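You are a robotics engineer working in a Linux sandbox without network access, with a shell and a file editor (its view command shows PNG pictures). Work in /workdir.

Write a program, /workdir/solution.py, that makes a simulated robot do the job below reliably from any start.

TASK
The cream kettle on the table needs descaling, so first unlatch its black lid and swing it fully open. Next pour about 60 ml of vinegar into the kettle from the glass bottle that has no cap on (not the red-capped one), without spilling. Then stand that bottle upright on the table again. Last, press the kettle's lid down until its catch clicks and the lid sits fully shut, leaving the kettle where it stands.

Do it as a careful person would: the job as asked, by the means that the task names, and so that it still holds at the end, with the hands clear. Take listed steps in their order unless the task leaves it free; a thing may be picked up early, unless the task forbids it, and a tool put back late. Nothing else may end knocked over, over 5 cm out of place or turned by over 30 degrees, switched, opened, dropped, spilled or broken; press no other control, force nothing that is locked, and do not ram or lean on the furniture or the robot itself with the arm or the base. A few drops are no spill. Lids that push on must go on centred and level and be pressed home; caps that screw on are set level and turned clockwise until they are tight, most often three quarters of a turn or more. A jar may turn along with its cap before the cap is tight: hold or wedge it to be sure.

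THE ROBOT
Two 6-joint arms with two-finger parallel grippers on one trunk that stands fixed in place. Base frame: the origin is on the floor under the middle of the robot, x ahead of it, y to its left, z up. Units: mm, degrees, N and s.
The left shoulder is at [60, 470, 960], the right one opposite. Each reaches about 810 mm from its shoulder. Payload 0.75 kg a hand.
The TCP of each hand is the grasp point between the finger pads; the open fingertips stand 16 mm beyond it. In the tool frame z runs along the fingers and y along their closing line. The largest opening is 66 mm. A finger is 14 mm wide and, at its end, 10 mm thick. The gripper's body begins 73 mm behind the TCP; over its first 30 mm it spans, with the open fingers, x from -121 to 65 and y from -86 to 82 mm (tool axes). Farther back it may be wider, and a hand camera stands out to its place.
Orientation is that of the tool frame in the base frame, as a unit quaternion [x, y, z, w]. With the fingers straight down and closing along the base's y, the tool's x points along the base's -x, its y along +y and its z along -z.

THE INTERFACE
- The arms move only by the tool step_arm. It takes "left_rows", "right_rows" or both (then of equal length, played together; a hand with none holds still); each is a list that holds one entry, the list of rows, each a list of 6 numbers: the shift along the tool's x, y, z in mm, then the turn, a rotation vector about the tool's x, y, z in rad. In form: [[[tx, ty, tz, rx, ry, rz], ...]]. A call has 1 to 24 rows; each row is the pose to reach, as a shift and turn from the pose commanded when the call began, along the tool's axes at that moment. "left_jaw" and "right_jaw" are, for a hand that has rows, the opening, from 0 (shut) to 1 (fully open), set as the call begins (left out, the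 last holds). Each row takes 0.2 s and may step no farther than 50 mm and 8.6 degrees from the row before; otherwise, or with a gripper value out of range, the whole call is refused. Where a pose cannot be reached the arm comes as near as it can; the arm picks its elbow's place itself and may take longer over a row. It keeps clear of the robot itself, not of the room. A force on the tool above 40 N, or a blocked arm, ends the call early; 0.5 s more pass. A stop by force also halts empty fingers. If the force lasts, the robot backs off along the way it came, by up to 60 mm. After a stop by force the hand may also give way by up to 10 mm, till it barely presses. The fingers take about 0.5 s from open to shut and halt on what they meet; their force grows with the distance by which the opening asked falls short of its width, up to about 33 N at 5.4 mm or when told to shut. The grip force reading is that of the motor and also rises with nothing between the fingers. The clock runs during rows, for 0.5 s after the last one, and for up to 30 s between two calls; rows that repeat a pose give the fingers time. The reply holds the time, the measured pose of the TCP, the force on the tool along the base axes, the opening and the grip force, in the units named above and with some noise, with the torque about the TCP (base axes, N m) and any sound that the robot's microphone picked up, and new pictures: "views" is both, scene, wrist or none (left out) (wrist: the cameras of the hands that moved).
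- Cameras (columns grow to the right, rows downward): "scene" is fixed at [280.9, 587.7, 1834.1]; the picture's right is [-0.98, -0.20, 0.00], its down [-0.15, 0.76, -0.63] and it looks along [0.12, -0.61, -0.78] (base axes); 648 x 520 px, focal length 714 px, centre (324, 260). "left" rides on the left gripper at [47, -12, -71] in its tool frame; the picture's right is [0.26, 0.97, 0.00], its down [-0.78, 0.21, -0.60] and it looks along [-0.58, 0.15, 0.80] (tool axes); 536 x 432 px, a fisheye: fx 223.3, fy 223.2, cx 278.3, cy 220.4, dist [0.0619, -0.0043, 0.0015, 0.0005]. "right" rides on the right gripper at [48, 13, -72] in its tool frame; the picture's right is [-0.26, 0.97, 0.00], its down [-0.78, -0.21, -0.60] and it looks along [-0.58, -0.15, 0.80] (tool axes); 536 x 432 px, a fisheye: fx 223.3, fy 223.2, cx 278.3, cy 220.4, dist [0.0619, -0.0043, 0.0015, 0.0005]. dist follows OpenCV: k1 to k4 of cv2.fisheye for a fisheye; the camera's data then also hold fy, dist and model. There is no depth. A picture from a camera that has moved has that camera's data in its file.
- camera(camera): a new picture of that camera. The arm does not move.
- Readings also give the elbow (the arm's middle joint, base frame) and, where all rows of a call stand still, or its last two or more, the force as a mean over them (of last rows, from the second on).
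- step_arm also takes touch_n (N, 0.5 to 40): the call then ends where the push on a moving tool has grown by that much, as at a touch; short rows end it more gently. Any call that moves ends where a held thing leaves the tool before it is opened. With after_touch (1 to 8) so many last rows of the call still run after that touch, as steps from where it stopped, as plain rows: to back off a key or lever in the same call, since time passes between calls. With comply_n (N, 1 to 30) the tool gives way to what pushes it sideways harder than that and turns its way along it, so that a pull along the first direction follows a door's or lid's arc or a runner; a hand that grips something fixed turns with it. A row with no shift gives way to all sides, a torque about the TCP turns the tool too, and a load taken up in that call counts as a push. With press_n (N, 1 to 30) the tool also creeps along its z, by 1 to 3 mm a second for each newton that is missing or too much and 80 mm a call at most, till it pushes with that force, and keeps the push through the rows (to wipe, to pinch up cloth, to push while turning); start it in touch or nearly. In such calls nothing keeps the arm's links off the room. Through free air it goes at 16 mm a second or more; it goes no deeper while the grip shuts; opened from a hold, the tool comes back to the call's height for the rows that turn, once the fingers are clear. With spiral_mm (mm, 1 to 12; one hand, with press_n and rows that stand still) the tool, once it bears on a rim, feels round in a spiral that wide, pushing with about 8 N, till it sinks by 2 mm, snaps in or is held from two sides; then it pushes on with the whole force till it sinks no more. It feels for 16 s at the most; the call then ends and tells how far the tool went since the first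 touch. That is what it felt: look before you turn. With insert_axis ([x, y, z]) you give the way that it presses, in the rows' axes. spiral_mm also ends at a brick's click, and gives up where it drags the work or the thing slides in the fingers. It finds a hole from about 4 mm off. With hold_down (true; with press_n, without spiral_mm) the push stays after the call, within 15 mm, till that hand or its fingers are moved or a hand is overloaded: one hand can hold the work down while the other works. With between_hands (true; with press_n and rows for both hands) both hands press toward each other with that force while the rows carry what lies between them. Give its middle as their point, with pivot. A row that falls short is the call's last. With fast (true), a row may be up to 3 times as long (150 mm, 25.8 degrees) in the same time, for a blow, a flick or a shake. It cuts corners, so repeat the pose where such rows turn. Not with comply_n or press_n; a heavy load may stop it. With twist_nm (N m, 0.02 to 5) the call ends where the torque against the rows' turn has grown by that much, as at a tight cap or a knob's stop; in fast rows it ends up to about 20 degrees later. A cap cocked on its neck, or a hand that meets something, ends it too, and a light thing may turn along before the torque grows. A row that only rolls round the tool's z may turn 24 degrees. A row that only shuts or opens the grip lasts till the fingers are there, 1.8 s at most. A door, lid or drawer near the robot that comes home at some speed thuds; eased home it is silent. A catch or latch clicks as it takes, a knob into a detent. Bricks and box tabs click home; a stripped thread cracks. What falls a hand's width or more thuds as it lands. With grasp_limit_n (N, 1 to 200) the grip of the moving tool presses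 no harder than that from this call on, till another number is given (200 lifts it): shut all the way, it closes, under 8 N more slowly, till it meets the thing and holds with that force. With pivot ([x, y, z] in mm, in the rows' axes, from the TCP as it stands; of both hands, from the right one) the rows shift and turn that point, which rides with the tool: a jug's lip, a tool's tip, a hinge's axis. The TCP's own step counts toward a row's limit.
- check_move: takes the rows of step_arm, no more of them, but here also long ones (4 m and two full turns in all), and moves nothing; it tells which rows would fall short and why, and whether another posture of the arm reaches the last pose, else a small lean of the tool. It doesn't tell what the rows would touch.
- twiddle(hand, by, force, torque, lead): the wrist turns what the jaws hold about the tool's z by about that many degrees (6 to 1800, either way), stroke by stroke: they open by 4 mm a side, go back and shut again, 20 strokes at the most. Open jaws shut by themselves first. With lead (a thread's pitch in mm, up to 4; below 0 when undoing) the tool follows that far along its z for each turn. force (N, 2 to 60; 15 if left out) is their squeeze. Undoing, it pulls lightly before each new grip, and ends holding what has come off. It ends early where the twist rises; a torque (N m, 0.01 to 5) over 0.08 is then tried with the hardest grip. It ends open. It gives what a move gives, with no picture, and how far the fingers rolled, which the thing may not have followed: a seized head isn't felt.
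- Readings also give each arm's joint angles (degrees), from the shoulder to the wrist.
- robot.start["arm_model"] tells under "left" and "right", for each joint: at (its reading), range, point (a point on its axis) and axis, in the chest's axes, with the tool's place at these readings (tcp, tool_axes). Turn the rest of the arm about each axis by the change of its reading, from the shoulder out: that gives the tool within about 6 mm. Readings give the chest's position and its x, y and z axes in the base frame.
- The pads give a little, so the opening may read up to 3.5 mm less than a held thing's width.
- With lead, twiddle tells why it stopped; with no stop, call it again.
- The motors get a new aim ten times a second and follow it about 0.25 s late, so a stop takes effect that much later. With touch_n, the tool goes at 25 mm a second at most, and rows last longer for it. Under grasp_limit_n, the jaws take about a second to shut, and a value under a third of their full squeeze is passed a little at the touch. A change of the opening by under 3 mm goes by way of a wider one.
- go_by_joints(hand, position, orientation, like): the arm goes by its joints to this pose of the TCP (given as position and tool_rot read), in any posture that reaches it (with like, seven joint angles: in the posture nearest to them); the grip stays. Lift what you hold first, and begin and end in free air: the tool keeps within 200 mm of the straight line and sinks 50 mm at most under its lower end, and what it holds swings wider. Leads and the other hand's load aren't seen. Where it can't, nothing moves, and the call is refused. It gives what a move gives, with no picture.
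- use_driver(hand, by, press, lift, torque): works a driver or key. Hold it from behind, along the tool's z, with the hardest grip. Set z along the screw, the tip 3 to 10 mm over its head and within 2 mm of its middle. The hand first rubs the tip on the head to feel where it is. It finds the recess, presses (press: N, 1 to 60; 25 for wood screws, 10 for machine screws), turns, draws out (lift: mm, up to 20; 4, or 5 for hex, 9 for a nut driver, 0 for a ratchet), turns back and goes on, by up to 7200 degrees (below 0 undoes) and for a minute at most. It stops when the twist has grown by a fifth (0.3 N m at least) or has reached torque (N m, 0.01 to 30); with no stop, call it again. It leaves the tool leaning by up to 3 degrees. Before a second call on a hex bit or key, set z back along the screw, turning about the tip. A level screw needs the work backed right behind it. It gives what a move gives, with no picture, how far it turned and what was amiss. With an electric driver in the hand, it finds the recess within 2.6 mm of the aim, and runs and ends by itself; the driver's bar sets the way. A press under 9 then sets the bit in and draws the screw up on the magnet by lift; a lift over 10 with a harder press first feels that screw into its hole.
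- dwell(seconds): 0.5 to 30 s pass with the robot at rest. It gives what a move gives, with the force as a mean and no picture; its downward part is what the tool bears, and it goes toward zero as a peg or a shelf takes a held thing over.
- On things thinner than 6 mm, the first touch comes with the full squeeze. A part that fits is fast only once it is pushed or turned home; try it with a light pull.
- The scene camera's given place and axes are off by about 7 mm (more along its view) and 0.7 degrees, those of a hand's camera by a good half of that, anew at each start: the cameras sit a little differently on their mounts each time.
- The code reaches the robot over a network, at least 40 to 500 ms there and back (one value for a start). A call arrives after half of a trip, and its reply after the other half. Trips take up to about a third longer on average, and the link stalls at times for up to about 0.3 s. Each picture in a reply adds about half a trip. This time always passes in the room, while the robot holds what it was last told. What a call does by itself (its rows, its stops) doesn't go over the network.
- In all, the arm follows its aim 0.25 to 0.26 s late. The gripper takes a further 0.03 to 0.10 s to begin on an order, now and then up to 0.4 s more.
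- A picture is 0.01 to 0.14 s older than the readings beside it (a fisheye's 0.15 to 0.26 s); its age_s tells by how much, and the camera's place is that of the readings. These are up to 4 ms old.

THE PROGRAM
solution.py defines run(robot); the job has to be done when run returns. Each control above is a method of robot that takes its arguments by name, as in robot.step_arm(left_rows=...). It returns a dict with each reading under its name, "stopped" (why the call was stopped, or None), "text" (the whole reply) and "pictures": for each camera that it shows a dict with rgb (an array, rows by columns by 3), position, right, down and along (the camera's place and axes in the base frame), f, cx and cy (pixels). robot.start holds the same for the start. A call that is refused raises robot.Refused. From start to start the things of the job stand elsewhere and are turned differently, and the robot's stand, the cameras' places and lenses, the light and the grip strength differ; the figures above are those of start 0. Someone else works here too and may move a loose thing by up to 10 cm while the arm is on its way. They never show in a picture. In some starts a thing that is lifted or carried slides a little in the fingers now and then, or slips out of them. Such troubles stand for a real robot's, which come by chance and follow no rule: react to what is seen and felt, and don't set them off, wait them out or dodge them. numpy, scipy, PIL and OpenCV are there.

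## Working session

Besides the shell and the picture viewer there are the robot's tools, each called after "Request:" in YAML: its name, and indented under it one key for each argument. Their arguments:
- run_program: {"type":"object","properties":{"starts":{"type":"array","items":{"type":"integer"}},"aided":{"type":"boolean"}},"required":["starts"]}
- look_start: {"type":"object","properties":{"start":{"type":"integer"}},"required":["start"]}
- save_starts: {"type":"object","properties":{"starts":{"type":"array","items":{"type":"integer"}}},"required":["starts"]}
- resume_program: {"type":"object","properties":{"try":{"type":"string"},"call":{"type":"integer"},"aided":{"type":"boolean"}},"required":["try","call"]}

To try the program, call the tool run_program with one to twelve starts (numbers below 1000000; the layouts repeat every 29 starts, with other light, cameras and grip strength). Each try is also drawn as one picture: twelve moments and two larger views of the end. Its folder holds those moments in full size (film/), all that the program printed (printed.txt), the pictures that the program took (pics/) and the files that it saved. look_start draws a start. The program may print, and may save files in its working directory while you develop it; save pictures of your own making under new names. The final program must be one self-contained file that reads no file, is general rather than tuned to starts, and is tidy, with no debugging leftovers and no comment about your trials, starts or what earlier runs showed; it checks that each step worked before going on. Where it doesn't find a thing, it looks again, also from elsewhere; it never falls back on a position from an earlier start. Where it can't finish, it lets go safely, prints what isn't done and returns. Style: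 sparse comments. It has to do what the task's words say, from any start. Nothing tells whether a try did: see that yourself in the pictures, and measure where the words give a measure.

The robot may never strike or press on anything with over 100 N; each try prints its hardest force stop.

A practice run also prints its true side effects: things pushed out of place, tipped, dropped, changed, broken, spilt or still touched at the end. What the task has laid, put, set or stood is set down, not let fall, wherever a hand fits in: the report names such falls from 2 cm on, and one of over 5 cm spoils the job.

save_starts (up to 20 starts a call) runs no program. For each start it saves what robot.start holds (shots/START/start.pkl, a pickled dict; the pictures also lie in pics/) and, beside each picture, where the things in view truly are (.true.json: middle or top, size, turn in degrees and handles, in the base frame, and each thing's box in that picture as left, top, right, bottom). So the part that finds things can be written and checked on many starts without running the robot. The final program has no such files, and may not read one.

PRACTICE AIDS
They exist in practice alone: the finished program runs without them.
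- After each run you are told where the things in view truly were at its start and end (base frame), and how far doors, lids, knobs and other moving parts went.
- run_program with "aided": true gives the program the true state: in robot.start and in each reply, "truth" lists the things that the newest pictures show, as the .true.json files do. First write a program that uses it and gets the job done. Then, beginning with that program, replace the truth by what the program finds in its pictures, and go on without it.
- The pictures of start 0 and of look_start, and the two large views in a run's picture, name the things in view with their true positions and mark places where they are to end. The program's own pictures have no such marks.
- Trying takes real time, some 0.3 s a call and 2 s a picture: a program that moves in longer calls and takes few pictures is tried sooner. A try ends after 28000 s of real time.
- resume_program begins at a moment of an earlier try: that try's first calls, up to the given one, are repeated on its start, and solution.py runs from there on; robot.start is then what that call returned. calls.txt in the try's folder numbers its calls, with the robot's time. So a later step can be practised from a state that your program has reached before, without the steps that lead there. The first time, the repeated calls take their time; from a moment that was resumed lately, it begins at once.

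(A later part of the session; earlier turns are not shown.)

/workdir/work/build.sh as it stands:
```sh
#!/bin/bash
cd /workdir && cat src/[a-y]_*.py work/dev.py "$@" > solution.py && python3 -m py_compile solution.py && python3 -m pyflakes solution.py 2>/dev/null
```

```bash
cd /workdir; cat src/h_job.py
```

```text
# ---- The job ----

WANTED_ML, ML_PER_MM = 60.0, math.pi * Bottle.bore ** 2 / 1000
ML_PER_DEGREE, FIRST_TILT, LAST_TILT = 15.8, 83.7, 93.0
NEAR = np.array([4, 4, 4, 1.5, 1.5, 1.5, 0, 0, 0])


def need(plan, what):
    if not plan:
        raise Trouble('cannot reach ' + what)
    return plan


def slide(before, after):
    """The slide and turn between the flat pads that lead from one pose in the hand to another."""
    D = after @ inv(before)
    return np.r_[D[:3, 3], np.degrees(rotvec(D[:3, :3]))] * [1, 0, 1, 0, 1, 0]


class Job:
    def __init__(self, robot):
        self.robot, self.arms = robot, {side: Arm(robot, side) for side in SHOULDER}
        self.world = World({side: arm.lens for side, arm in self.arms.items()})
        self.kettle, self.bottle = self.world.kettle, self.world.bottle
        self.located = self.opened = self.gauged = self.shut = self.parked = self.upset = False
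        self.standing, self.full, self.poured, self.pours, self.tilt = True, None, 0.0, 0, None
        self.pour_plan = self.gauge_plan = self.aimed = self.watched = self.busy = None
        self.stood = self.unladen = self.gripped = None
        self.way_back, self.poor_views, self.poor_grasps, self.poor_pours = [], [], [], []

    def other(self, arm):
        return self.arms['left' if arm.side == 'right' else 'right']

    def others(self, arm):
        return self.world.whole_arm(self.other(arm).side, self.other(arm).q)

    def go(self, arm, q, **options):
        for last_try in (False, False, True):
            try:
                if options or np.abs(q - arm.q).max() > 2:
                    arm.run(timed(route(self.world, arm.side, arm.q, q, self.others(arm))), **options)
                return
            except Astray:
                if last_try:
                    raise

    def park(self):
        for arm in sorted(self.arms.values(), key=lambda arm: -arm.at[2, 3]):
            if arm.side != self.world.holder:
                self.go(arm, arm.home)

    # Looking

    def scene(self):
        return View(self.robot.camera(camera='scene')['pictures']['scene'])

    def views(self):
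        """Pictures of the table, from more and more places."""
        yield self.scene()
        for x, y, z, azimuth, dip in ((300, 330, 1240, 35, 65), (330, 130, 1220, 50, 55), (200, 200, 1220, 10, 55)):
            for arm in self.arms.values():
                sign = 1 if arm.side == 'left' else -1
                if not self.world.holder or arm.side != self.world.holder and y > 300:
                    self.go(arm, postures(arm.side, pose(tool_axes(-sign * azimuth, dip), [x, sign * y, z]))[0])
                    yield arm.look()
                    self.go(arm, arm.home)
            yield self.scene()

    def locate(self):
        missing = [self.kettle] + [self.bottle] * (not self.world.holder)
        for view in self.views():
            for thing in missing[:]:
                if thing is self.kettle:
                    fit, other = find_kettle(view, thing.setting), find_kettle(view, OPEN - thing.setting)
                    if merit(other) > merit(fit) + 0.08:
                        fit = other
                else:
                    fit = find_bottle(view, thing.setting)
                    if merit(fit) < SURE:
                        fit = max(fit, *(find_bottle(view, thing.setting - less) for less in (9, 18, 27)), key=merit)
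                show(fit, 'locate')
                if merit(fit) > SURE:
                    thing.place, thing.setting = fit.place, fit.setting0
                    missing.remove(thing)
            if not missing:
                self.located, self.standing = True, not self.world.holder
                return self.park()
        raise Trouble('cannot find the ' + missing[0].shape.name)

    def unseen(self, arm, what):
        """Note the place as a poor one to look from, and drop the plan that led there."""
        self.poor_views.append(arm.at[:3, 3])
        if self.gauged:
            self.pour_plan = None
        else:
            self.gauge_plan = None
        return Unseen('the %s hand cannot see the %s' % (arm.side, what))

    def sight(self, arm, thing):
        """The first look from a new posture. The thing may have been moved since it was last seen."""
        view, is_kettle = arm.look(), thing is self.kettle
        fit = Fit(view, thing.shape, thing.place, thing.setting, HAND_ERROR + [14, 14, 1.5 * is_kettle, 0]).search()
        show(fit, 'sight')
        if fit.merit < SURE:
            find = find_kettle if is_kettle else find_bottle
            fit = max(fit, find(view, thing.setting, thing.place[:2, 3] + [[-135], [135]]), key=merit)
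            show(fit, 'wide')
        if is_kettle:
            other = Fit(view, Kettle, fit.place, OPEN - thing.setting, fit.spread, [*fit.x[:6], 0, 0, 0, 0])
            fit = max(fit, other.refine(), key=merit)
        if fit.merit < LIKELY:
            raise self.unseen(arm, thing.shape.name)
        thing.place, thing.seen = fit.place, view.body @ fit.held
        if abs(fit.setting - thing.setting) > 40:
            thing.setting = OPEN - thing.setting
            raise Trouble('the lid is not as it was left')
        return fit

    def track(self, arm, thing, slack=1.0):
        """Look again at a thing that this hand has just seen."""
        view = arm.look()
        fit = Fit(view, thing.shape, thing.seen, thing.setting, [*NEAR * slack, 0]).search()
        show(fit, 'track')
        if fit.merit < LEAST:
            raise Trouble('lost sight of the ' + thing.shape.name)
        thing.seen = view.body @ fit.held

    def close_in(self, arm, thing, target, stops):
        """Approach along the fingers, looking at each stop; target gives the pose so far short of the thing."""
        self.busy = arm
        for back in stops:
            arm.move(target(back), 10 if back < 30 else 20, within=1.5 if back < 30 else 3)
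            self.track(arm, thing)
        if gap(arm.at, target(0))[0] > 2:
            arm.move(target(0), 8, within=2)

    def back_off(self, arm, opening, mm):
        if arm.opening < opening - 2:
            arm.relax()
            arm.grip(opening)
        for step in (35, mm - 35):
            arm.move(leaned(arm.side, arm.at @ shift(0, 0, -step)), 12)
        self.busy = None

    # The lid

    def take_knob(self):
        """One hand takes the knob while the other watches the kettle."""
        world, kettle = self.world, self.kettle
        for _ in range(4):
            cost, (side, how, qs) = need(plan_lid(world, kettle.setting, self.poor_grasps), 'the knob')
            trace('lid plan', cost, side, how)
            arm, before = self.arms[side], kettle.place
            watcher = self.other(arm)
            self.park()
            watch = plan_lid_watch(world, side, watcher.side, qs, self.poor_views)
            self.poor_grasps.append(forward(side, qs[0])[0][:3, 3])
            self.go(watcher, need(watch, 'a view of the lid')[1])
            self.go(arm, qs[0], opening=KNOB_OPENING)
            self.sight(watcher, kettle)
            self.watched = kettle.seen
            self.sight(arm, kettle)
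            plan = plan_lid(world, kettle.setting, [], [(side, how)])
            if plan and plan[0] < cost + 8 and gap(before, kettle.place)[0] < 45:
                break
        else:
            raise Trouble('no steady way to the knob')
        grasp = knob_grasp(*how)
        self.close_in(arm, kettle, lambda back: at_knob(side, kettle.seen, grasp, kettle.setting, back), (45, 22, 0))
        arm.grip(0, KNOB_GRIP)
        if not 17 < arm.opening < 28:
            raise Trouble('missed the knob')
        return arm, grasp

    def watch_lid(self, watcher, *lids):
        """The kettle and the angle of its lid, as the watching hand sees them now."""
        view = watcher.look()
        view = view.about(self.watched @ shift(0, 0, 80), view.body @ view.mount)
        fit = max((Fit(view, Kettle, self.watched, lid, [3, 3, 2, 1, 1, 2.5, 0, 0, 0, 4]).search() for lid in lids), key=merit)
        show(fit, 'watch')
        if fit.merit < LIKELY:
            raise self.unseen(watcher, 'lid')
        self.watched = view.body @ fit.held
        return fit.setting

    def swing(self, arm, grasp, end):
        """Carry the knob round the hinge. The readings drift on the way, so each step starts from what is seen."""
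        kettle, stood = self.kettle, self.watched
        knob = apply(inv(arm.at) @ kettle.seen @ lid_frame(kettle.setting), KNOB)
        for _ in range(12):
            lid = kettle.setting
            if lid > OPEN - 1.5 if end > 40 else lid < 3.5:
                return
            K = shift(*apply(arm.at, knob) - apply(kettle.place @ lid_frame(lid), KNOB)) @ kettle.place
            offset, steps = inv(at_knob(arm.side, K, grasp, lid)) @ arm.at, math.ceil(abs(end - lid) / 13)
            dragged = K[:3, :3] @ (apply(inv(stood) @ self.watched, HINGE) - HINGE) * (steps > 1)
            path = [shift(*-0.5 * s * dragged) @ at_knob(arm.side, K, grasp, lid + s * (end - lid) / steps) @ offset
                    for s in np.linspace(0, 1, 7)[1:]]
            arm.glide([leaned(arm.side, T) for T in path], learn=0)
            meant = np.clip(lid + (end - lid) / steps, 0, OPEN)
            kettle.setting = self.watch_lid(self.other(arm), meant)
            trace('swung', round(meant), 'seen', round(kettle.setting, 1), 'dragged', (apply(inv(stood) @ self.watched, HINGE) - HINGE).round(1), arm.opening, truth('kettle lid').get('now'), [truth('kettle').get(k) for k in ('centre', 'yaw', 'tilt')])
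            if arm.opening < 12 or abs(kettle.setting - meant) > 20:
                break
        raise Trouble('the lid does not follow the hand')

    def let_go_of_knob(self, arm):
        """Returns the lid's angle as seen afterwards. A finger caught under the knob would drag the kettle along."""
        arm.relax()
        start, stood = arm.at, self.watched
        for opening, aside in ((56, 0), (66, 9), (66, -9)):
            arm.grip(opening)
            trace('let go', (inv(start) @ arm.at)[:3, 3].round(1))
            for back in (0, 28)[not aside:]:
                arm.move(leaned(arm.side, start @ shift(0, aside, -back)), 8)
            with contextlib.suppress(Unseen):
                self.watch_lid(self.other(arm), 0.0, OPEN)
                if gap(stood, self.watched)[0] < 9:
                    break
            arm.move(start, 8)
            self.watched = stood
        self.back_off(arm, opening, 45)
        lid = self.watch_lid(self.other(arm), 0.0, OPEN)
        self.kettle.setting, self.located = OPEN * (lid > 40), False
        return lid

    def open_lid(self):
        arm, grasp = self.take_knob()
        self.swing(arm, grasp, SWING)
        arm.heard = ''
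        if self.let_go_of_knob(arm) < OPEN - 8 or 'click' in arm.heard:
            raise Trouble('the lid did not stay open')
        self.opened, self.poor_grasps = True, []
        self.park()

    def shut_lid(self):
        arm, grasp = self.take_knob()
        arm.heard, was_open = '', self.kettle.setting > 40
        self.swing(arm, grasp, -1.0)
        rest = arm.aim
        with contextlib.suppress(Overload):
            for depth in range(1, 13 if was_open else 7):
                clicked = 'click' in arm.heard
                arm.send([shift(0, 0, -3 * depth) @ rest] * 2)
                trace('press', depth, arm.at[:3, 3].round(1), arm.force, truth('kettle lid').get('now'))
                if clicked and depth >= 3:
                    break
        if self.let_go_of_knob(arm) > 3 or was_open and 'click' not in arm.heard:
            raise Trouble('the catch did not take')
        self.shut = True

    # The bottle

    def take_bottle(self):
        world, bottle = self.world, self.bottle
        for _ in range(4):
            side = 'right' if plan_pick(world, 'right') else 'left'
            arm, before = self.arms[side], bottle.place
            azimuth, q = need(plan_pick(world, side), 'the bottle')[1]
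            above = plan_overlook(world, side, azimuth, q, self.others(arm), self.poor_views)
            self.go(arm, need(above, 'a view of the bottle')[1], opening=66)
            if capped(self.sight(arm, bottle)):
                raise Trouble('that bottle has a cap on')
            if gap(before, bottle.place)[0] < 45:
                break
        azimuth, q = need(plan_pick(world, side), 'the bottle')[1]
        self.go(arm, q)
        self.track(arm, bottle, slack=1.7)
        self.close_in(arm, bottle, lambda back: at_bottle(bottle.seen, azimuth, back), (60, 30, 0))
        arm.grip(0)
        if not 52 < arm.opening < 62:
            raise Trouble('missed the bottle')
        world.load, world.holder = self.load_seen(arm, inv(arm.at) @ bottle.seen), side
        self.stood, self.unladen, self.gripped = arm.at @ world.load, (arm.trim.copy(), arm.q), (world.load, arm.opening)
        self.gauge_plan = self.aimed = self.busy = None
        self.standing = False
        arm.trim += [0, -0.6, 0, 0, -0.3, 0]
        arm.move(shift(0, 0, 70) @ arm.at, 8)
        self.slid(arm)

    def load_seen(self, arm, load):
        """The bottle's pose in the hand, as that hand's own camera sees it."""
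        view = arm.look()

        def fitted(held):
            return Fit(view, Bottle, view.body @ held, -1, [6, 1, 3, 1, 3, 1, 0, 0, 0, 0]).search(tries=3000)

        fit = fitted(load)
        if fit.merit < SURE:
            fit = max(fit, *(fitted(nudge([mm, 0, 0, 0, deg, 0]) @ load) for mm in (-16, 0, 16) for deg in (-24, -12, 0, 12, 24)),
                      key=merit)
        fit = fitted(fit.held)
        show(fit, 'load')
        return fit.held if fit.merit > LIKELY else load

    def slid(self, arm):
        """See whether the bottle has slid in the fingers, and allow for it."""
        if arm.opening < 20:
            raise Trouble('the bottle has left the fingers')
        change = slide(self.world.load, self.load_seen(arm, self.world.load))
        trace('slid', change.round(1), 'in all', slide(self.gripped[0], self.world.load).round(1), arm.opening)
        if np.linalg.norm(change / [5, 1, 3, 1, 2.5, 1]) > 1:
            self.world.load, self.gauge_plan = nudge(change) @ self.world.load, None
            return True

    def barely_held(self):
        return self.arms[self.world.holder].opening < self.gripped[1] - 3

    def needs_new_grip(self):
        return self.barely_held() or self.gauged and np.any(np.abs(slide(self.gripped[0], self.world.load))[::2] > [15, 10, 10])

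    def read_level(self, arm, watcher):
        """Hold the bottle upright before the other hand's camera."""
        world = self.world
        for _ in range(3):
            self.gauge_plan = self.gauge_plan or plan_gauge(world, arm.side, watcher.side, self.poor_views)
            holding, watching = need(self.gauge_plan, 'a view of the vinegar')[1]
            self.go(arm, holding)
            if not self.slid(arm):
                break
        self.go(watcher, watching)
        view, B = watcher.look(), arm.at @ world.load
        view = view.about(B @ shift(0, 0, 90), view.body @ view.mount)
        fit = Fit(view, Bottle, B, -1, [12, 12, 12, 3, 3, 0, 0, 0, 0, 0]).search()
        show(fit, 'gauge', vinegar_level(fit))
        return vinegar_level(fit) if fit.merit > SURE else None

    def gauge(self):
        """See how much has left the bottle. A level that comes as a surprise needs a second view to confirm it."""
        arm, doubted = self.arms[self.world.holder], []
        watcher, last = self.other(arm), (self.full or FULL) - self.poured / ML_PER_MM
        for _ in range(4):
            level = self.read_level(arm, watcher)
            if level and (not self.full or level < last + 6):
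                if -2.5 < last - level < (32 if self.full else 2.5) or any(abs(level - other) < 2 for other in doubted):
                    break
                doubted.append(level)
            trouble = self.unseen(watcher, 'vinegar')
            trace('doubted', level)
        else:
            raise trouble
        self.full, self.bottle.setting, self.gauged = self.full or level, level, True
        self.poured = (self.full - level) * ML_PER_MM
        trace('GAUGED %.1f mm, %.1f ml after tilt' % (level, self.poured), self.tilt)

    def take_aim(self, arm, watcher):
        """The other hand sees the bottle and the kettle together, which tells where the kettle is for this arm."""
        view, K, B = watcher.look(), self.kettle.place, arm.at @ self.world.load
        kettle = Fit(view, Kettle, self.watched, OPEN, [*NEAR, 0]).search()
        expected = K @ inv(self.aimed) @ B
        view = view.about(expected @ shift(0, 0, 120), K @ inv(kettle.in_camera(kettle.x)))
        bottle = Fit(view, Bottle, expected, -1, [9, 9, 9, 2.5, 2.5, 0, 0, 0, 0, 0]).search()
        show(kettle, 'aim')
        show(bottle, 'aim')
        if min(kettle.merit, bottle.merit) < LIKELY:
            raise self.unseen(watcher, 'bottle over the kettle')
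        trace('AIM tilt', round(math.degrees(math.acos(min(1, (inv(K) @ view.body @ bottle.held)[2, 2]))), 1), 'true', true_tilt())
        return B @ inv(view.body @ bottle.held) @ K

    def get_ready_to_pour(self, arm, watcher):
        """Post the other hand, see that the kettle is where the plan has it, and bring the bottle beside it."""
        world, kettle = self.world, self.kettle
        for _ in range(4):
            if not self.pour_plan or self.pour_plan[0] is not arm:
                how, qs = need(plan_pour(world, arm.side, arm.q, self.poor_pours), 'the kettle with the bottle')[1]
                watch = plan_watch(world, arm.side, watcher.side, how, qs, self.poor_views)
                self.pour_plan = arm, how, qs[0], need(watch, 'a view of the kettle')[1], kettle.place
                self.aimed = self.tilt = None
                trace('pour plan', how, qs[0].round(), watch[0])
            _, how, q, watching, planned = self.pour_plan
            self.go(watcher, watching)
            place, seen = kettle.place, self.watched
            self.sight(watcher, kettle)
            self.watched = kettle.seen
            if self.aimed is not None and gap(seen, kettle.seen)[0] < 7:
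                kettle.place = place
                break
            self.aimed = None
            if gap(planned, kettle.place)[0] < 20:
                break
            self.pour_plan = None
        else:
            raise Trouble('the kettle does not stay put')
        try:
            self.go(arm, q)
        except Trouble:
            self.poor_pours.append(q)
            self.pour_plan = None
            raise
        return how

    def next_tilt(self, fresh):
        """A fresh aim may be some degrees off, so its first tilt errs on the dry side."""
        if self.tilt is None:
            return FIRST_TILT
        tilt = self.tilt + (WANTED_ML + 1 - self.poured) / ML_PER_DEGREE
        return max(FIRST_TILT, tilt - 1.3) if fresh else tilt

    def pour(self):
        """Tip the bottle a little farther than last time, and let it run till it stops."""
        world, arm = self.world, self.arms[self.world.holder]
        watcher = self.other(arm)
        how, fresh = self.get_ready_to_pour(arm, watcher), self.aimed is None
        if fresh:
            self.aimed = self.kettle.place

        def tip(start, end, step):
            tilts = np.linspace(start, end, math.ceil(abs(end - start) / step) + 1)[1:]
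            arm.glide([pouring(self.aimed, world.load, how, tilt) for tilt in tilts])
            self.way_back.append(arm.q)
            return math.degrees(math.acos(min(1, (inv(self.aimed) @ arm.at @ world.load)[2, 2])))

        def aim():
            self.slid(arm)
            seen, lip = self.take_aim(arm, watcher), arm.at @ world.load @ shift(0, 0, 183)
            miss = (lip - self.aimed @ inv(seen) @ lip)[:3, 3]
            trace('aim moves', miss.round(1), round(gap(seen, self.aimed)[1], 1))
            # Once pouring has begun the angles stay as they are, for each dose builds on the last one's tilt.
            self.aimed = seen if fresh else shift(*miss * np.clip(np.linalg.norm(miss) / 6 - 1, 0, 1)) @ self.aimed

        if fresh:
            aim()
        arm.move(pouring(self.aimed, world.load, how, 0), 10)
        self.way_back = [arm.q]
        tip(0, 30, 5)
        tip(30, 55, 5)
        aim()
        tip(55, 72, 3)
        tip(72, 77, 2)
        aim()
        tip(76, 77, 1)
        goal, asked = self.next_tilt(fresh), 77
        self.gauged, self.pours = False, self.pours + 1
        for more in (-2, -1, -0.6, -0.3, 0, 0.2, 0.4):
            self.tilt, asked = tip(asked, goal + more, 0.5), goal + more
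            trace('tilting', round(asked, 2), round(self.tilt, 2), quiet=False)
            if self.tilt > goal - 0.2:
                break
        trace('POURING', round(goal, 2), 'read', round(self.tilt, 2), 'true', true_tilt())
        self.robot.dwell(seconds=5)
        tip(asked, 74, 2)
        tip(74, 0, 5)
        self.way_back = []

    def stand_bottle(self):
        """Bring the bottle back to where it stood, and lower it till the hand no longer follows."""
        world, arm = self.world, self.arms[self.world.holder]
        trim, q = self.unladen
        self.park()
        self.slid(arm)
        height = 65 if self.barely_held() else 20
        above = postures(arm.side, shift(0, 0, height + 40) @ self.stood @ inv(world.load))
        self.go(arm, nearest(need(above, 'the place of the bottle'), q))
        self.slid(arm)
        down = self.stood @ inv(world.load)
        arm.move(shift(0, 0, height + 12) @ down, 10, within=3)
        arm.move(shift(0, 0, height) @ down, 4)
        for asked in range(height - 3, -36, -3):
            arm.glide([shift(0, 0, asked) @ down], learn=0)
            reached = arm.at[2, 3] - down[2, 3]
            if reached - asked > 6 + min(max(0, reached - 4) / 2, 7):
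                break
        else:
            raise Trouble('the bottle does not come to stand')
        trace('set down', asked, (arm.at - down)[:3, 3].round(1), arm.force, truth('vinegar bottle'))
        self.bottle.seen, self.busy, world.holder, arm.trim = arm.at @ world.load, arm, None, trim
        self.back_off(arm, 66, 90)
        self.track(arm, self.bottle, slack=1.5)
        self.standing, self.located = True, False
        self.park()

    # The whole

    def enough(self):
        return self.gauged and self.poured > WANTED_ML - 5

    def recover(self):
        """Right the bottle or let go, and clear the view."""
        world, way, self.way_back = self.world, self.way_back[::-1], []
        self.located = False
        if world.holder:
            self.arms[world.holder].read(self.robot.dwell(seconds=1))
        if world.holder and self.arms[world.holder].opening < 20:
            self.busy, world.holder = self.arms[world.holder], None
        elif way:
            arm = self.arms[world.holder]
            start = np.abs(np.array(way) - arm.q).max(1).argmin()
            arm.run(timed([arm.q] + way[start + 1:] + way[-1:], 0.6))
        if self.busy:
            arm, self.busy = self.busy, None
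            self.back_off(arm, 66, 80)
        self.kettle.setting = OPEN * (self.kettle.setting > 75)
        self.park()
        self.upset = False

    def leave(self):
        self.park()
        self.parked = True

    def next_step(self):
        if self.upset:
            return self.recover
        if self.shut or self.gauged and not self.enough() and (self.pours >= 9 or (self.tilt or 0) > LAST_TILT):
            return None
        if not self.located:
            return self.locate
        if not self.world.holder:
            return self.shut_lid if self.enough() else self.open_lid if self.kettle.setting < 40 else self.take_bottle
        if self.enough() or self.kettle.setting < 40 or self.needs_new_grip():
            return self.stand_bottle
        return self.pour if self.gauged else self.gauge

    def last_step(self):
        if self.upset:
            return self.recover
        return self.stand_bottle if self.world.holder else None if self.parked else self.leave

    def work(self, choose, patience):
        while patience and choose():
            try:
                trace('STEP', choose().__name__)
                choose()()
            except Trouble as trouble:
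                print('Trouble:', trouble)
                self.upset, patience = True, patience - 1

    def undone(self):
        checks = {'opening the lid': self.opened or self.pours, 'pouring (%.0f ml measured)' % self.poured: self.enough(),
                  'standing the bottle': self.standing, 'shutting the lid': self.shut, 'clearing the hands': self.parked}
        return [what for what, done in checks.items() if not done]


def run(robot):
    job = Job(robot)
    job.work(job.next_step, 8)
    job.work(job.last_step, 4)
    undone = job.undone()
    print('Not done: ' + ', '.join(undone) if undone else 'Done; poured about %.0f ml.' % job.poured)
```

```bash
cd /workdir; cat src/e_arm.py src/f_world.py src/g_plan.py
```

```text
# ---- Driving an arm ----

class Trouble(Exception):
    pass


class Overload(Trouble):
    pass


class Astray(Trouble):
    pass


class Unseen(Trouble):
    pass


class Arm:
    """Moves so that the readings, not the commands, follow a path: it allows for sag and joint friction."""

    def __init__(self, robot, side):
        self.robot, self.side, self.heard = robot, side, ''
        self.read(robot.start)
        self.aim, self.home = self.at.copy(), self.q.copy()
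        self.trim, self.drag = np.zeros(6), np.zeros(6)
        pic = robot.start['pictures'][side]
        self.given = inv(self.at) @ View(pic).body
        self.lens = hand_view(pic, self.at, fit_mount(side, pic, self.opening), self.opening)

    def read(self, reply):
        side = self.side
        self.at = pose(Rotation.from_quat(reply[side + '_tool_rot']).as_matrix(), reply[side + '_position'])
        q = np.delete(reply[side + '_joint angles'], 2) * SIGNS[side]
        self.q = nearest(postures(side, self.at, -3) + [q + 0.5], q)
        self.opening = reply[side + '_opening']
        self.heard += reply['text']
        trace(setattr(self, 'force', np.array(reply[side + '_wrist_force'])), quiet=True)

    def send(self, aims, opening=None, **options):
        rows = []
        for T in aims:
            rows += line(rows[-1] if rows else self.aim, T, 48, 8.3)[:-1] + [T]
        if opening is not None:
            options[self.side + '_jaw'] = min(opening / 66, 1.0)
        for i in range(0, len(rows), 24):
            steps = [inv(self.aim) @ T for T in rows[i:i + 24]]
            options[self.side + '_rows'] = [[[float(v) for v in (*D[:3, 3], *rotvec(D[:3, :3]))] for D in steps]]
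            try:
                reply = self.robot.step_arm(**options)
            except self.robot.Refused as refusal:
                raise Trouble(refusal)
            self.read(reply)
            self.aim, why = rows[i:i + 24][-1], reply['stopped']
            if why or 'out of reach' in reply['text']:
                trace('STOPPED', why, self.q.round(), [l for l in reply['text'].split('\n') if 'reach' in l])
                self.aim = self.at.copy()
                kind = Astray if not why else Overload if 'force' in why else Trouble
                raise kind(why or 'the %s arm fell short' % self.side)

    def aims_along(self, qs, pace):
        """The more the arm is stretched, the more its friction reads as force, and the shorter its steps."""
        aims, last = [], self.q
        before = nearest(postures(self.side, self.aim, -3) + [self.q + 3], self.q)
        for q in qs:
            self.drag, last = np.clip(self.drag + (q - last) / 0.3, -1, 1), q
            out = np.linalg.norm((forward(self.side, q)[2] - SHOULDER[self.side])[:2])
            friction, sag = np.array([0.05, 0.0021 * out, 0.35, 0.1, 0.25, 0.1]), 0.004 * (out - 150)
            ahead = np.clip(q + self.trim + friction * self.drag - [0, sag, 0, 0, 0, 0], LOW + 0.5, HIGH - 0.5)
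            count = 1 + int(np.abs(ahead - before)[1:3].max() / (pace * np.interp(q[2], [52, 80], [1.7, 7])))
            aims += [forward(self.side, step)[0] for step in np.linspace(before, ahead, count + 1)[1:]]
            before = ahead
        return aims + aims[-1:]

    def run(self, qs, learn=0.5, **options):
        """Follow a path of joint angles; after a stop by force, go on more slowly."""
        for pace in (1.0, 0.5, 0.25):
            try:
                self.send(self.aims_along(qs, pace), **options)
                break
            except Overload:
                if pace < 0.3:
                    raise
                qs = qs[np.abs(qs - self.q).max(1).argmin():]
                qs = np.vstack([timed([self.q, qs[0]], 0.4), qs])
        self.trim = np.clip(self.trim + learn * np.clip(qs[-1] - self.q, -1.5, 1.5), -4, 4)
        trace('run', self.side, len(qs), 'at', self.at[:3, 3].round(1), 'err', (self.at - forward(self.side, qs[-1])[0])[:3, 3].round(1), 'q', self.q.round(), 'trim', self.trim.round(1), 'F', self.force, 'open', self.opening)

    def glide(self, path, **options):
        qs = follow(self.side, path, self.q)
        if qs is None:
            raise Trouble('the %s arm cannot follow its path' % self.side)
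        self.run(qs, **options)

    def move(self, T, mm=22.0, within=None):
        self.glide(line(self.at, T, mm, 5))
        for _ in range(4 if within else 0):
            if gap(self.at, T)[0] > within:
                self.glide([T])

    def relax(self):
        """Aim at the middle of the friction's dead band, so that the hand does not spring when it lets go."""
        self.drag = np.zeros(6)
        with contextlib.suppress(Astray, Overload):
            self.run(self.q[None], learn=0)

    def grip(self, opening, force=200):
        for _ in range(2):
            with contextlib.suppress(Astray):
                return self.send([self.aim] * (5 if opening else 8), opening, grasp_limit_n=force)

    def look(self):
        reply = self.robot.camera(camera=self.side)
        pic, self.heard = reply['pictures'][self.side], self.heard + reply['text']
        return hand_view(pic, View(pic).body @ inv(self.given), self.lens.mount, self.opening)


# ---- Keeping clear ----

def block(lo, hi, step=20):
    axes = [np.linspace(a, b, math.ceil((b - a) / step) + 1) for a, b in zip(lo, hi)]
    P = np.stack(np.meshgrid(*axes, indexing='ij'), -1).reshape(-1, 3)
    return P[((P == lo) | (P == hi)).sum(1) > 1]


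def balls(points, radius=0.0):
    return np.column_stack([points, np.broadcast_to(radius, len(points))])


def carried(T, S):
    return balls(apply(T, S[:, :3]), S[:, 3])


def finger_balls(opening):
    return balls([[3 + k * (5.2 + 0.3 * (16 - max(z, -40))), s * (opening / 2 + out * (6 + 0.3 * (16 - z))), z]
                  for z in (16, 4, -10, -25, -40, -60) for k in (-1, 1) for s in (-1, 1) for out in (0, 1)])


PALM = balls(np.vstack([block((-30, -86, -103), (30, 86, -73)), block((30, -30, -100), (65, 30, -64)),
                        block((-121, -22, -125), (-75, 22, -76)), block((-75, -14, -135), (-30, 14, -100))]))
OPEN_FINGERS = finger_balls(66)
POT = np.array([[0, 79], [30, 79], [190, 60], [196, 60.0]])
DOME = np.array([[194, 59], [199, 58], [204.5, 45], [207.6, 30], [209, 15.0]])
GLASS = np.array([[0, 29], [105, 29], [150, 14], [183, 16.0]])
GLASS_BALLS = balls(np.outer([15, 45, 75, 100, 125, 150, 171], UP), [31, 31, 31, 30, 25, 16, 17])


def to_plate(P):
    return np.maximum(to_revolved(P, DOME), -43 - P[:, 0])


def limbs(side, q):
    """The tool's pose, and balls round the upper arm, the forearm and the wrist."""
    T, elbow, wrist = forward(side, q)
    chain = [np.linspace(SHOULDER[side], elbow, 6)[1:], np.linspace(elbow, wrist, 8)[1:],
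             apply(T, [[0, 0, -165], [0, 0, -130]])]
    return T, balls(np.vstack(chain), 42.0)


def bare_arm(side, q):
    T, links = limbs(side, q)
    return np.vstack([links, carried(T, PALM[::3]), carried(T, OPEN_FINGERS[::3])])


def between(S, others):
    return (cdist(S[:, :3], others[:, :3]) - S[:, 3:] - others[:, 3]).min()


def to_pot(P):
    handle = to_polyline(P, [[55, 0, 180], [108, 0, 177], [121, 0, 160], [126, 0, 65], [107, 0, 45], [75, 0, 37]]) - 13
    spout = to_polyline(P, [[-45, -25, 186], [-73, 0, 188], [-45, 25, 186]]) - 9
    switch = to_polyline(P, [[35, -66, 22], [56, -106, 22]]) - 18
    return np.min([to_revolved(P, POT), handle, spout, switch], 0)


class Thing:
    """place is where it stands; seen is where the readings of the arm that last looked put it."""

    def __init__(self, shape, setting):
        self.shape, self.setting = shape, setting
        self.place = self.seen = shift(2000, 0, TABLE)


class World:
    def __init__(self, lenses):
        self.kettle, self.bottle = Thing(Kettle, 0.0), Thing(Bottle, FULL)
        self.lenses, self.holder, self.load = lenses, None, None

    def room(self, S, lid=None, ignore=''):
        """The least distance from these balls to the table, the clutter at its back and the things."""
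        P, far = S[:, :3], max(self.kettle.place[0, 3], self.bottle.place[0, 3]) + 130
        d = [P[:, 2] - TABLE - 15 * (P[:, 0] < 220), np.maximum(far - P[:, 0], P[:, 2] - TABLE - 130), P[:, 0] + 100]
        if not self.holder and ignore != 'bottle':
            d.append(to_revolved(apply(inv(self.bottle.place), P), GLASS))
        d, P = np.min(d, 0), apply(inv(self.kettle.place), P)
        near = np.linalg.norm(P - [20, 0, 160], axis=1) < 260
        if near.any():
            on_lid = apply(inv(lid_frame(self.kettle.setting if lid is None else lid)), P[near])
            lid_parts = [to_plate(on_lid), np.linalg.norm(on_lid - KNOB, axis=1) - 12] if ignore != 'lid' else []
            d[near] = np.min([d[near], to_pot(P[near])] + lid_parts, 0)
        return (d - S[:, 3]).min()

    def whole_arm(self, side, q):
        load = [carried(forward(side, q)[0] @ self.load, GLASS_BALLS + [0, 0, 0, 10])] if self.holder == side else []
        return np.vstack([bare_arm(side, q)] + load)

    def arm_room(self, side, q, others=None, lid=None, fingers=True):
        """The room round an arm and its load."""
        T, links = limbs(side, q)
        palm = carried(T, PALM)
        S = [links, palm] + [carried(T, OPEN_FINGERS)] * fingers
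        if self.holder == side:
            S.append(carried(T @ self.load, GLASS_BALLS))
        S, own = np.vstack(S), between(palm, links[:11]) + 15
        return min(self.room(S, lid), own if own < 15 else 200, 200 if others is None else between(S, others) - 15)


# ---- Planning ----

REACH, SWING = 598.0, 86.0
KNOB_OPENING, KNOB_GRIP, GRIP_HEIGHT = 48.0, 12.0, 75.0


def leaned(side, T, reach=REACH):
    """The pose, turned about the fingertips as far as it takes to bring the wrist within reach."""
    tip, length = apply(T, [0, 0, 9]), HAND + 9
    way = SHOULDER[side] - tip
    allowed = (way @ way + length ** 2 - reach ** 2) / (2 * np.linalg.norm(way) * length)
    over = math.degrees(math.acos(np.clip(-T[:3, 2] @ norm(way), -1, 1)) - math.acos(np.clip(allowed, -1, 1)))
    return T if over <= 0 else pose(p=tip) @ pose(turn(np.cross(way, T[:3, 2]), over)) @ pose(p=-tip) @ T


def tracks(side, path):
    """The ways in which an arm can follow a path, each with a cost for coming near its limits."""
    for q in postures(side, path[0], 2):
        qs = follow(side, path, q, 2, 45)
        if qs is not None:
            spare, bend = min((qs - LOW).min(), (HIGH - qs).min()), np.abs(qs[:, 4]).min()
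            yield qs, max(0, 12 - spare) * 1.5 + max(0, 20 - bend) + np.abs(np.diff(qs, axis=0)).max() / 10


def cheapest(options, judge, enough=12):
    """Options come with a least cost; judge yields (further cost, plan) pairs. Returns (cost, plan) or None."""
    best, found = None, 0
    for cost, option in sorted(options, key=lambda o: o[0]):
        if best and (cost >= best[0] or found >= enough):
            break
        for more, plan in judge(option):
            found += 1
            if not best or cost + more < best[0]:
                best = cost + more, plan
    return best


def route(world, side, q0, q1, others, wanted=45.0):
    """Corners of a free way between two postures. A held bottle stays about upright."""
    ends = [(forward(side, q)[0], world.arm_room(side, q, others) - 3) for q in (q0, q1)]

    def free(corners, wanted):
        qs = timed(corners)
        for i in np.argsort(np.abs(np.arange(len(qs)) - len(qs) / 2) % 4, kind='stable'):
            T = forward(side, qs[i])[0]
            if world.holder == side and (T @ world.load)[2, 2] < min(0.8, (ends[0][0] @ world.load)[2, 2] - 0.03):
                return False
            if world.arm_room(side, qs[i], others) < min([wanted] + [room + 0.2 * gap(T, E)[0] for E, room in ends]):
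                return False
        return True

    def raised(q, mm):
        near = postures(side, leaned(side, shift(0, 0, mm) @ forward(side, q)[0], 580))
        return [nearest(near, q)] if near else []

    rng = np.random.default_rng(0)
    ways = [[q0, q1]] + [[q0] + raised(q0, a) + raised(q1, b) + [q1] for a in (0, 50, 100, 170) for b in (0, 50, 100, 170)]
    for _ in range(250):
        scatter = rng.uniform(0.3, 1.3) * np.array([18, 18, 22, 35, 30, 35])
        vias = [q0 + u * (q1 - q0) + rng.normal(size=6) * scatter - [0, 8, 0, 0, 0, 0]
                for u in np.sort(rng.uniform(size=rng.integers(1, 3)))]
        ways.append([q0] + [np.clip(q, LOW + [8, 8, 25, 8, 8, 8], HIGH - 8) for q in vias] + [q1])
    ways = sorted((way for way in ways if all(abs(q[4]) > 10 for q in way[1:-1])), key=lambda way: len(timed(way)))
    for share in (1.0, 0.6):
        for corners in ways:
            if free(corners, wanted * share):
                return corners
    raise Trouble('no free way for the %s arm' % side)


def knob_grasp(azimuth, dip, roll):
    return pose(tool_axes(azimuth, dip, roll), KNOB) @ shift(-3, 0, -9)


def at_knob(side, K, grasp, lid, back=0.0, reach=REACH):
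    return leaned(side, leaned(side, K @ lid_frame(lid) @ grasp, reach) @ shift(0, 0, -back), reach)


def plan_lid(world, start, avoid, choices=None):
    """Which arm takes the knob, and how: (cost, (side, (azimuth, dip, roll), postures from 80 mm short of it on))."""
    K, end = world.kettle.place, SWING if start < 40 else 0.0
    stages = [(start, 80), (start, 35)] + [(a, 0) for a in np.linspace(start, end, 8)] + [(end, 35), (end, 70)]
    fingers = finger_balls(26)
    options = []
    for side, how in choices or [(side, (azimuth, dip, roll)) for side in SHOULDER for azimuth in range(0, 360, 10)
                                 for dip in (15, 20, 25, 30, 40, 50, 60, 70, 80, 90) for roll in (0, 180)]:
        G = knob_grasp(*how)
        lean = max(gap(K @ lid_frame(a) @ G, at_knob(side, K, G, a, 0, REACH - 12))[1] for a in (0, SWING / 2, SWING))
        if lean < 28:
            options.append((lean + max(0, 40 - how[1]) * 0.2 + 6 * (how[1] < 50 and how[2] == 0), (side, how)))

    def judge(option):
        side, G = option[0], knob_grasp(*option[1])
        path = [at_knob(side, K, G, lid, back, REACH - 12) for lid, back in stages]
        tried = sum(np.linalg.norm(path[0][:3, 3] - place) < 30 for place in avoid)
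        for qs, cost in tracks(side, path):
            room = over_lid = 200
            for (lid, _), T, q in zip(stages, path, qs):
                room = min(room, world.arm_room(side, q, lid=lid, fingers=False),
                           world.room(carried(T, OPEN_FINGERS), lid, 'lid'))
                over_lid = min(over_lid, to_plate(apply(inv(K @ lid_frame(lid)) @ T, fingers[:, :3])).min())
                if room < 7 or over_lid < -3:
                    break
            else:
                cost += max(0, 20 - room) + 2 * max(0, 3 - over_lid) + np.ptp(qs[:, 3]) / 8
                yield cost + 12 * tried, (*option, qs)

    return cheapest(options, judge, 60)


def at_bottle(B, azimuth, back=0.0):
    return B @ pose(tool_axes(azimuth - bearing(B[:3, 0]), 12), [0, 0, GRIP_HEIGHT]) @ shift(-3, 0, 6 - back)


def plan_pick(world, side):
    """(cost, (azimuth, posture 100 mm short of the bottle))."""
    B = world.bottle.place
    ahead = bearing(B[:3, 3] - SHOULDER[side])

    def judge(azimuth):
        path = [shift(0, 0, up) @ at_bottle(B, azimuth, back) for up, back in ((0, 100), (0, 65), (0, 30), (0, 0), (40, 0), (80, 0))]
        if all(leaned(side, T, REACH - 15) is T for T in path):
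            for qs, cost in tracks(side, path):
                arms = [np.vstack([links, carried(T, PALM), carried(T, OPEN_FINGERS)]) for T, links in (limbs(side, q) for q in qs)]
                room = min(world.room(S, ignore='bottle') for S in arms)
                if room > 8:
                    yield cost + max(0, 30 - room) + abs(qs[3, 3]) / 20, (azimuth, qs[0])

    return cheapest([(abs(off) / 10, ahead + off) for off in range(-80, 81, 10)], judge, 40)


def pouring(K, load, how, tilt):
    """The tool's pose for a tilt of the bottle. It lies on that side of the kettle, at that height, spun so far."""
    side, spin, height = how
    own = load @ pose(turn(UP, bearing(inv(load)[:3, 2]) - spin))
    away = max(0.0, 1 - tilt / 70)
    middle = heading(side) * (20 + 183 - GRIP_HEIGHT + 35 * away) + UP * (height + 20 * away)
    return K @ pose(turn(UP, side) @ turn(Y, -tilt), middle) @ shift(0, 0, -GRIP_HEIGHT) @ inv(own)


def plan_pour(world, side, like, avoid):
    """(cost, (how, postures from upright to tipped)). Low pours cost least, from a bent arm and a level hand
    that does not hide the bottle from the other hand."""
    K, load, tilts = world.kettle.place, world.load, (0, 15, 30, 45, 60, 75, 92)
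    hand = np.vstack([PALM, OPEN_FINGERS, carried(load, GLASS_BALLS), balls([[0, 0, -130], [0, 0, -165], [0, 0, -200]], 42)])
    options = [(0.3 * (height - 240) + 0.5 * abs(abs(spin) - 90) + 8 * (spin * SHOULDER[side][1] < 0), (at, spin, height))
               for at in range(0, 360, 10) for spin in (-120, -105, -90, -75, 75, 90, 105, 120)
               for height in range(240, 361, 10)]

    def judge(how):
        last = pouring(K, load, how, tilts[-1])
        if leaned(side, last, REACH - 15) is not last or world.room(carried(last, hand)) < 16:
            return
        path = [pouring(K, load, how, tilt) for tilt in tilts]
        if all(leaned(side, T, REACH - 15) is T for T in path):
            for qs, cost in tracks(side, path):
                room = min(min(world.arm_room(side, q) for q in qs), min(world.room(carried(T, hand)) for T in path))
                if room >= 16:
                    strain = max(0, 62 - qs[:, 2].min()) + np.abs(qs[0] - like).sum() / 150
                    tried = sum(np.abs(qs[0] - q).max() < 25 for q in avoid)
                    yield cost + 0.8 * max(0, 24 - room) + strain + 20 * tried, (how, qs)

    return cheapest(options, judge, 80)


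def plan_view(world, side, sights, frame, others, distance, elevation, azimuths, avoid, like=np.zeros(6)):
    """A posture from which a hand has a free line to the sights, and has them and the frame in its picture.
    The azimuths, from the sights to the camera, come with their costs; avoid lists hand places that saw badly."""
    frame, lens = np.vstack([sights, frame]), world.lenses[side]
    target = (frame.min(0) + frame.max(0)) / 2
    between_fingers = turn(X, -7 * np.sign(lens.mount[1, 3]))

    def judge(option):
        azimuth, rise, aside, roll = option
        R = tool_axes(azimuth + 180, rise, roll)
        eye = target - distance * R[:, 2]
        T = pose(R @ between_fingers @ turn(Y, aside), eye) @ shift(*-lens.mount[:3, 3])
        cut = 1 - lens.shows(lens.pixels(apply(inv(T @ lens.mount), frame))).mean()
        for q in postures(side, T, 6) if cut < 0.3 and leaned(side, T) is T else []:
            room = world.arm_room(side, q, others)
            if room > 35:
                rays = np.linspace(sights, eye, 16)[2:-2].transpose(1, 0, 2)
                hidden = np.mean([min(world.room(balls(ray)), between(balls(ray), others) - 10) < 0 for ray in rays])
                strain = np.abs(q - like)[3::2].sum() / 60 + 0.5 * max(0, 15 - abs(q[4]))
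                tried = sum(np.linalg.norm(T[:3, 3] - place) < 80 for place in avoid)
                yield 40 * (hidden + cut) + 0.3 * max(0, 55 - room) + strain + 12 * tried, q

    return cheapest([(cost + 0.3 * abs(off) + abs(aside - 11) / 10, (azimuth, elevation + off, aside, roll))
                     for cost, azimuth in azimuths for off in (-14, -7, 0, 7, 14) for aside in (1, 9, 17, 25)
                     for roll in (0, 90, 180, -90)], judge, 60)


def plan_lid_watch(world, side, watcher, qs, avoid):
    """A posture from which the other hand sees the kettle from the side while its lid swings."""
    K = world.kettle.place
    lids = np.vstack([apply(K @ lid_frame(lid), [[-35, 0, 199], [10, 0, 209]]) for lid in (0, 40, OPEN)])
    frame = apply(K, np.vstack([circle(100, -10, 8)[0], circle(80, 190, 6)[0], [[140, 0, 170], [50, 0, 320]]]))
    return plan_view(world, watcher, np.vstack([lids, apply(K, [[0, 0, 60]])]), frame,
                     np.vstack([bare_arm(side, q) for q in qs[::2]]), 340, 24,
                     [(14 * (heading(azimuth) @ K[:3, 0]) ** 2, azimuth) for azimuth in range(0, 360, 15)], avoid)


def bottle_frame(B):
    """Points round a bottle, with room for its being elsewhere than read."""
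    return apply(B, np.vstack([circle(55, -40, 6)[0], circle(55, 105, 6)[0], circle(35, 195, 6)[0]]))


def plan_overlook(world, side, azimuth, q, others, avoid):
    """A posture from which the hand that is to take the bottle looks down on it."""
    B = world.bottle.place
    return plan_view(world, side, apply(B, [[0, 0, 185]]), bottle_frame(B), others, 250, 46,
                     [(abs(off) / 15, azimuth + 180 + off) for off in range(-60, 61, 15)], avoid, q)


def plan_watch(world, side, watcher, how, qs, avoid):
    """A posture from which the other hand sees the bottle and the kettle together all through a pour."""
    K = world.kettle.place
    upright, tipped = (pouring(K, world.load, how, tilt) @ world.load for tilt in (0, 77))
    sights = np.vstack([apply(tipped, np.outer([20, 110, 140, 165, 183], UP)), apply(K, [[0, 0, 215]])])
    frame = np.vstack([bottle_frame(upright)[6::2], bottle_frame(tipped)[6:],
                       apply(K, circle(60, 190, 6)[0]), apply(K @ lid_frame(OPEN), [KNOB, [-40, 0, 197]])])
    return plan_view(world, watcher, sights, frame, np.vstack([bare_arm(side, q) for q in qs[::2]]), 310, 28,
                     [(8 * abs(heading(azimuth) @ tipped[:3, 2]), azimuth) for azimuth in range(0, 360, 15)], avoid)


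def plan_gauge(world, side, watcher, avoid):
    """(cost, (posture that holds the bottle up, posture from which the other hand looks at the vinegar))."""
    sign = 1 if side == 'right' else -1

    def judge(option):
        place, azimuth = option
        B = pose(turn(UP, azimuth - bearing(inv(world.load)[:3, 2])), place)
        T = B @ inv(world.load)
        for q in postures(side, T, 6) if leaned(side, T) is T else []:
            if world.arm_room(side, q) > 35 and abs(q[4]) > 12 and abs(q[3]) < 100:
                view = plan_view(world, watcher, apply(B, circle(12, 62, 4)[0]), bottle_frame(B), bare_arm(side, q),
                                 220, 42, [(abs(off - 15) / 6, azimuth + sign * off) for off in range(0, 61, 15)], avoid)
                if view:
                    yield view[0], (q, view[1])

    return cheapest([(abs(x - 400) / 40 + abs(y - 150) / 30 + abs(z - 160) / 40, (np.array([x, -sign * y, TABLE + z]), sign * azimuth))
                     for x in (260, 330, 400, 470) for y in (90, 150, 210, 270) for z in (110, 160, 210, 260)
                     for azimuth in (35, 55, 75)], judge, 6)
```

```bash
cd /workdir; work/build.sh; cp -r src work/src_022; tail -3 solution.py
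```

```text
        for k in range(0, len(SHOTS), 20):
            ims = SHOTS[k:k + 20]; ims += [ims[0] * 0] * (-len(ims) % 5)
            cv2.imwrite('fits%d.jpg' % (k // 20), np.vstack([np.hstack(ims[i:i + 5]) for i in range(0, len(ims), 5)]))
```

Request:
run_program:
  starts: [14,15,16,17,18,19]
  aided: true

```text
start 14: the program ran to its end; ended at 528 s after 199 calls; force stops 1, the hardest at 40 N; side effects: none; picture: runs/023_start14/film.png
truly, at the start (base frame, mm): kettle lid middle [427.0, 118.0, 1019.0], turned to -0.0 degrees (shut 0.0, open 82.0); vinegar bottle middle [387.0, -215.0, 911.0], turned 174.0 degrees; kettle middle [430.0, 146.0, 918.0], turned 84.0 degrees; work table top [680.0, 100.0, 820.0], turned -90.0 degrees; lid middle [400.0, -400.0, 828.0], turned -90.0 degrees
truly, at the end (base frame, mm): kettle lid middle [425.0, 119.0, 1019.0], turned to -0.0 degrees (shut 0.0, open 82.0); vinegar bottle middle [387.0, -214.0, 911.0], turned -179.0 degrees; kettle middle [429.0, 146.0, 918.0], turned 83.0 degrees; work table top [680.0, 100.0, 820.0], turned -90.0 degrees; lid middle [400.0, -400.0, 828.0], turned -90.0 degrees
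truly, parts that move: kettle lid turns from 0 (shut) to 82 (open) degrees: -0 at the start, -0 to 82 on the way, -0 at the end; kettle switch turns from 0 (shut) to 14 (open) degrees: -0 at the start, -0 to -0 on the way, 0 at the end; left table drawer slides from 0 (shut) to 320 (open) mm: 0 at the start, 0 to 0 on the way, 0 at the end; right table drawer slides from 0 (shut) to 320 (open) mm: 0 at the start, 0 to 0 on the way, 0 at the end
Done; poured about 65 ml.

start 15: the program ran to its end; ended at 673 s after 237 calls; force stops 0; side effects: none; picture: runs/023_start15/film.png
truly, at the start (base frame, mm): kettle lid middle [476.0, 104.0, 1019.0], turned to -0.0 degrees (shut 0.0, open 82.0); vinegar bottle middle [558.0, -151.0, 911.0], turned 161.0 degrees; kettle middle [484.0, 77.0, 918.0], turned -71.0 degrees; work table top [780.0, 100.0, 820.0], turned -90.0 degrees; lid middle [500.0, -400.0, 828.0], turned -90.0 degrees
truly, at the end (base frame, mm): kettle lid middle [479.0, 104.0, 1019.0], turned to -0.0 degrees (shut 0.0, open 82.0); vinegar bottle middle [561.0, -148.0, 911.0], turned 166.0 degrees; kettle middle [486.0, 77.0, 918.0], turned -74.0 degrees; work table top [780.0, 100.0, 820.0], turned -90.0 degrees; lid middle [500.0, -400.0, 828.0], turned -90.0 degrees
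truly, parts that move: kettle lid turns from 0 (shut) to 82 (open) degrees: -0 at the start, -0 to 82 on the way, -0 at the end; left table drawer slides from 0 (shut) to 320 (open) mm: 0 at the start, 0 to 0 on the way, 0 at the end; kettle switch turns from 0 (shut) to 14 (open) degrees: -0 at the start, -0 to -0 on the way, 0 at the end; right table drawer slides from 0 (shut) to 320 (open) mm: 0 at the start, 0 to 0 on the way, 0 at the end
Trouble: the lid did not stay open
Done; poured about 57 ml.

start 16: the program ran to its end; ended at 687 s after 221 calls; force stops 0; side effects: none; picture: runs/023_start16/film.png
truly, at the start (base frame, mm): kettle lid middle [319.0, 120.0, 1019.0], turned to -0.0 degrees (shut 0.0, open 82.0); vinegar bottle middle [419.0, -239.0, 911.0], turned 60.0 degrees; kettle middle [319.0, 92.0, 918.0], turned -87.0 degrees; lid middle [350.0, -350.0, 828.0], turned -90.0 degrees
truly, at the end (base frame, mm): kettle lid middle [328.0, 109.0, 1019.0], turned to -0.0 degrees (shut 0.0, open 82.0); vinegar bottle middle [421.0, -238.0, 911.0], turned 60.0 degrees; kettle middle [325.0, 81.0, 918.0], turned -96.0 degrees; lid middle [350.0, -350.0, 828.0], turned -90.0 degrees
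truly, parts that move: kettle lid turns from 0 (shut) to 82 (open) degrees: -0 at the start, -0 to 82 on the way, -0 at the end; right table drawer slides from 0 (shut) to 320 (open) mm: 0 at the start, 0 to 0 on the way, 0 at the end; kettle switch turns from 0 (shut) to 14 (open) degrees: -0 at the start, -0 to -0 on the way, 0 at the end
Trouble: the lid is not as it was left
Done; poured about 63 ml.

start 17: the program ran to its end; ended at 475 s after 185 calls; force stops 0; side effects: none; picture: runs/023_start17/film.png
truly, at the start (base frame, mm): kettle lid middle [475.0, 114.0, 1019.0], turned to -0.0 degrees (shut 0.0, open 82.0); vinegar bottle middle [517.0, -204.0, 911.0], turned -75.0 degrees; kettle middle [491.0, 138.0, 918.0], turned 58.0 degrees; lid middle [450.0, -350.0, 828.0], turned -90.0 degrees
truly, at the end (base frame, mm): kettle lid middle [474.0, 115.0, 1019.0], turned to -0.0 degrees (shut 0.0, open 82.0); vinegar bottle middle [519.0, -204.0, 911.0], turned -75.0 degrees; kettle middle [491.0, 138.0, 918.0], turned 56.0 degrees; lid middle [450.0, -350.0, 828.0], turned -90.0 degrees
truly, parts that move: kettle lid turns from 0 (shut) to 82 (open) degrees: -0 at the start, -0 to 82 on the way, -0 at the end; kettle switch turns from 0 (shut) to 14 (open) degrees: -0 at the start, -0 to -0 on the way, 0 at the end; right table drawer slides from 0 (shut) to 320 (open) mm: 0 at the start, 0 to 0 on the way, 0 at the end; left table drawer slides from 0 (shut) to 320 (open) mm: 0 at the start, 0 to 0 on the way, 0 at the end
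Done; poured about 55 ml.

start 18: the program ran to its end; ended at 767 s after 275 calls; force stops 0; side effects: none; picture: runs/023_start18/film.png
truly, at the start (base frame, mm): kettle lid middle [411.0, -20.0, 1019.0], turned to -0.0 degrees (shut 0.0, open 82.0); vinegar bottle middle [303.0, -283.0, 911.0], turned -4.0 degrees; kettle middle [439.0, -27.0, 918.0], turned -13.0 degrees; lid middle [350.0, -350.0, 828.0], turned -90.0 degrees
truly, at the end (base frame, mm): kettle lid middle [416.0, -29.0, 1019.0], turned to -0.0 degrees (shut 0.0, open 82.0); vinegar bottle middle [308.0, -288.0, 911.0], turned -7.0 degrees; kettle middle [444.0, -32.0, 918.0], turned -5.0 degrees; lid middle [350.0, -350.0, 828.0], turned -90.0 degrees
truly, parts that move: kettle lid turns from 0 (shut) to 82 (open) degrees: -0 at the start, -0 to 82 on the way, -0 at the end; kettle switch turns from 0 (shut) to 14 (open) degrees: -0 at the start, -0 to -0 on the way, 0 at the end
Trouble: the lid did not stay open
Trouble: the lid is not as it was left
Done; poured about 59 ml.

start 19: the program ran to its end; ended at 512 s after 187 calls; force stops 0; side effects: none; picture: runs/023_start19/film.png
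truly, at the start (base frame, mm): kettle lid middle [474.0, 77.0, 1019.0], turned to -0.0 degrees (shut 0.0, open 82.0); vinegar bottle middle [464.0, -225.0, 911.0], turned 112.0 degrees; kettle middle [481.0, 105.0, 918.0], turned 77.0 degrees; lid middle [500.0, -400.0, 828.0], turned -90.0 degrees
truly, at the end (base frame, mm): kettle lid middle [475.0, 80.0, 1019.0], turned to -0.0 degrees (shut 0.0, open 82.0); vinegar bottle middle [467.0, -225.0, 911.0], turned 109.0 degrees; kettle middle [481.0, 107.0, 918.0], turned 78.0 degrees; work table top [780.0, 100.0, 820.0], turned -90.0 degrees; lid middle [500.0, -400.0, 828.0], turned -90.0 degrees
truly, parts that move: kettle lid turns from 0 (shut) to 82 (open) degrees: -0 at the start, -0 to 82 on the way, -0 at the end; kettle switch turns from 0 (shut) to 14 (open) degrees: -0 at the start, -0 to -0 on the way, 0 at the end; right table drawer slides from 0 (shut) to 320 (open) mm: 0 at the start, 0 to 0 on the way, 0 at the end
Done; poured about 57 ml.
```

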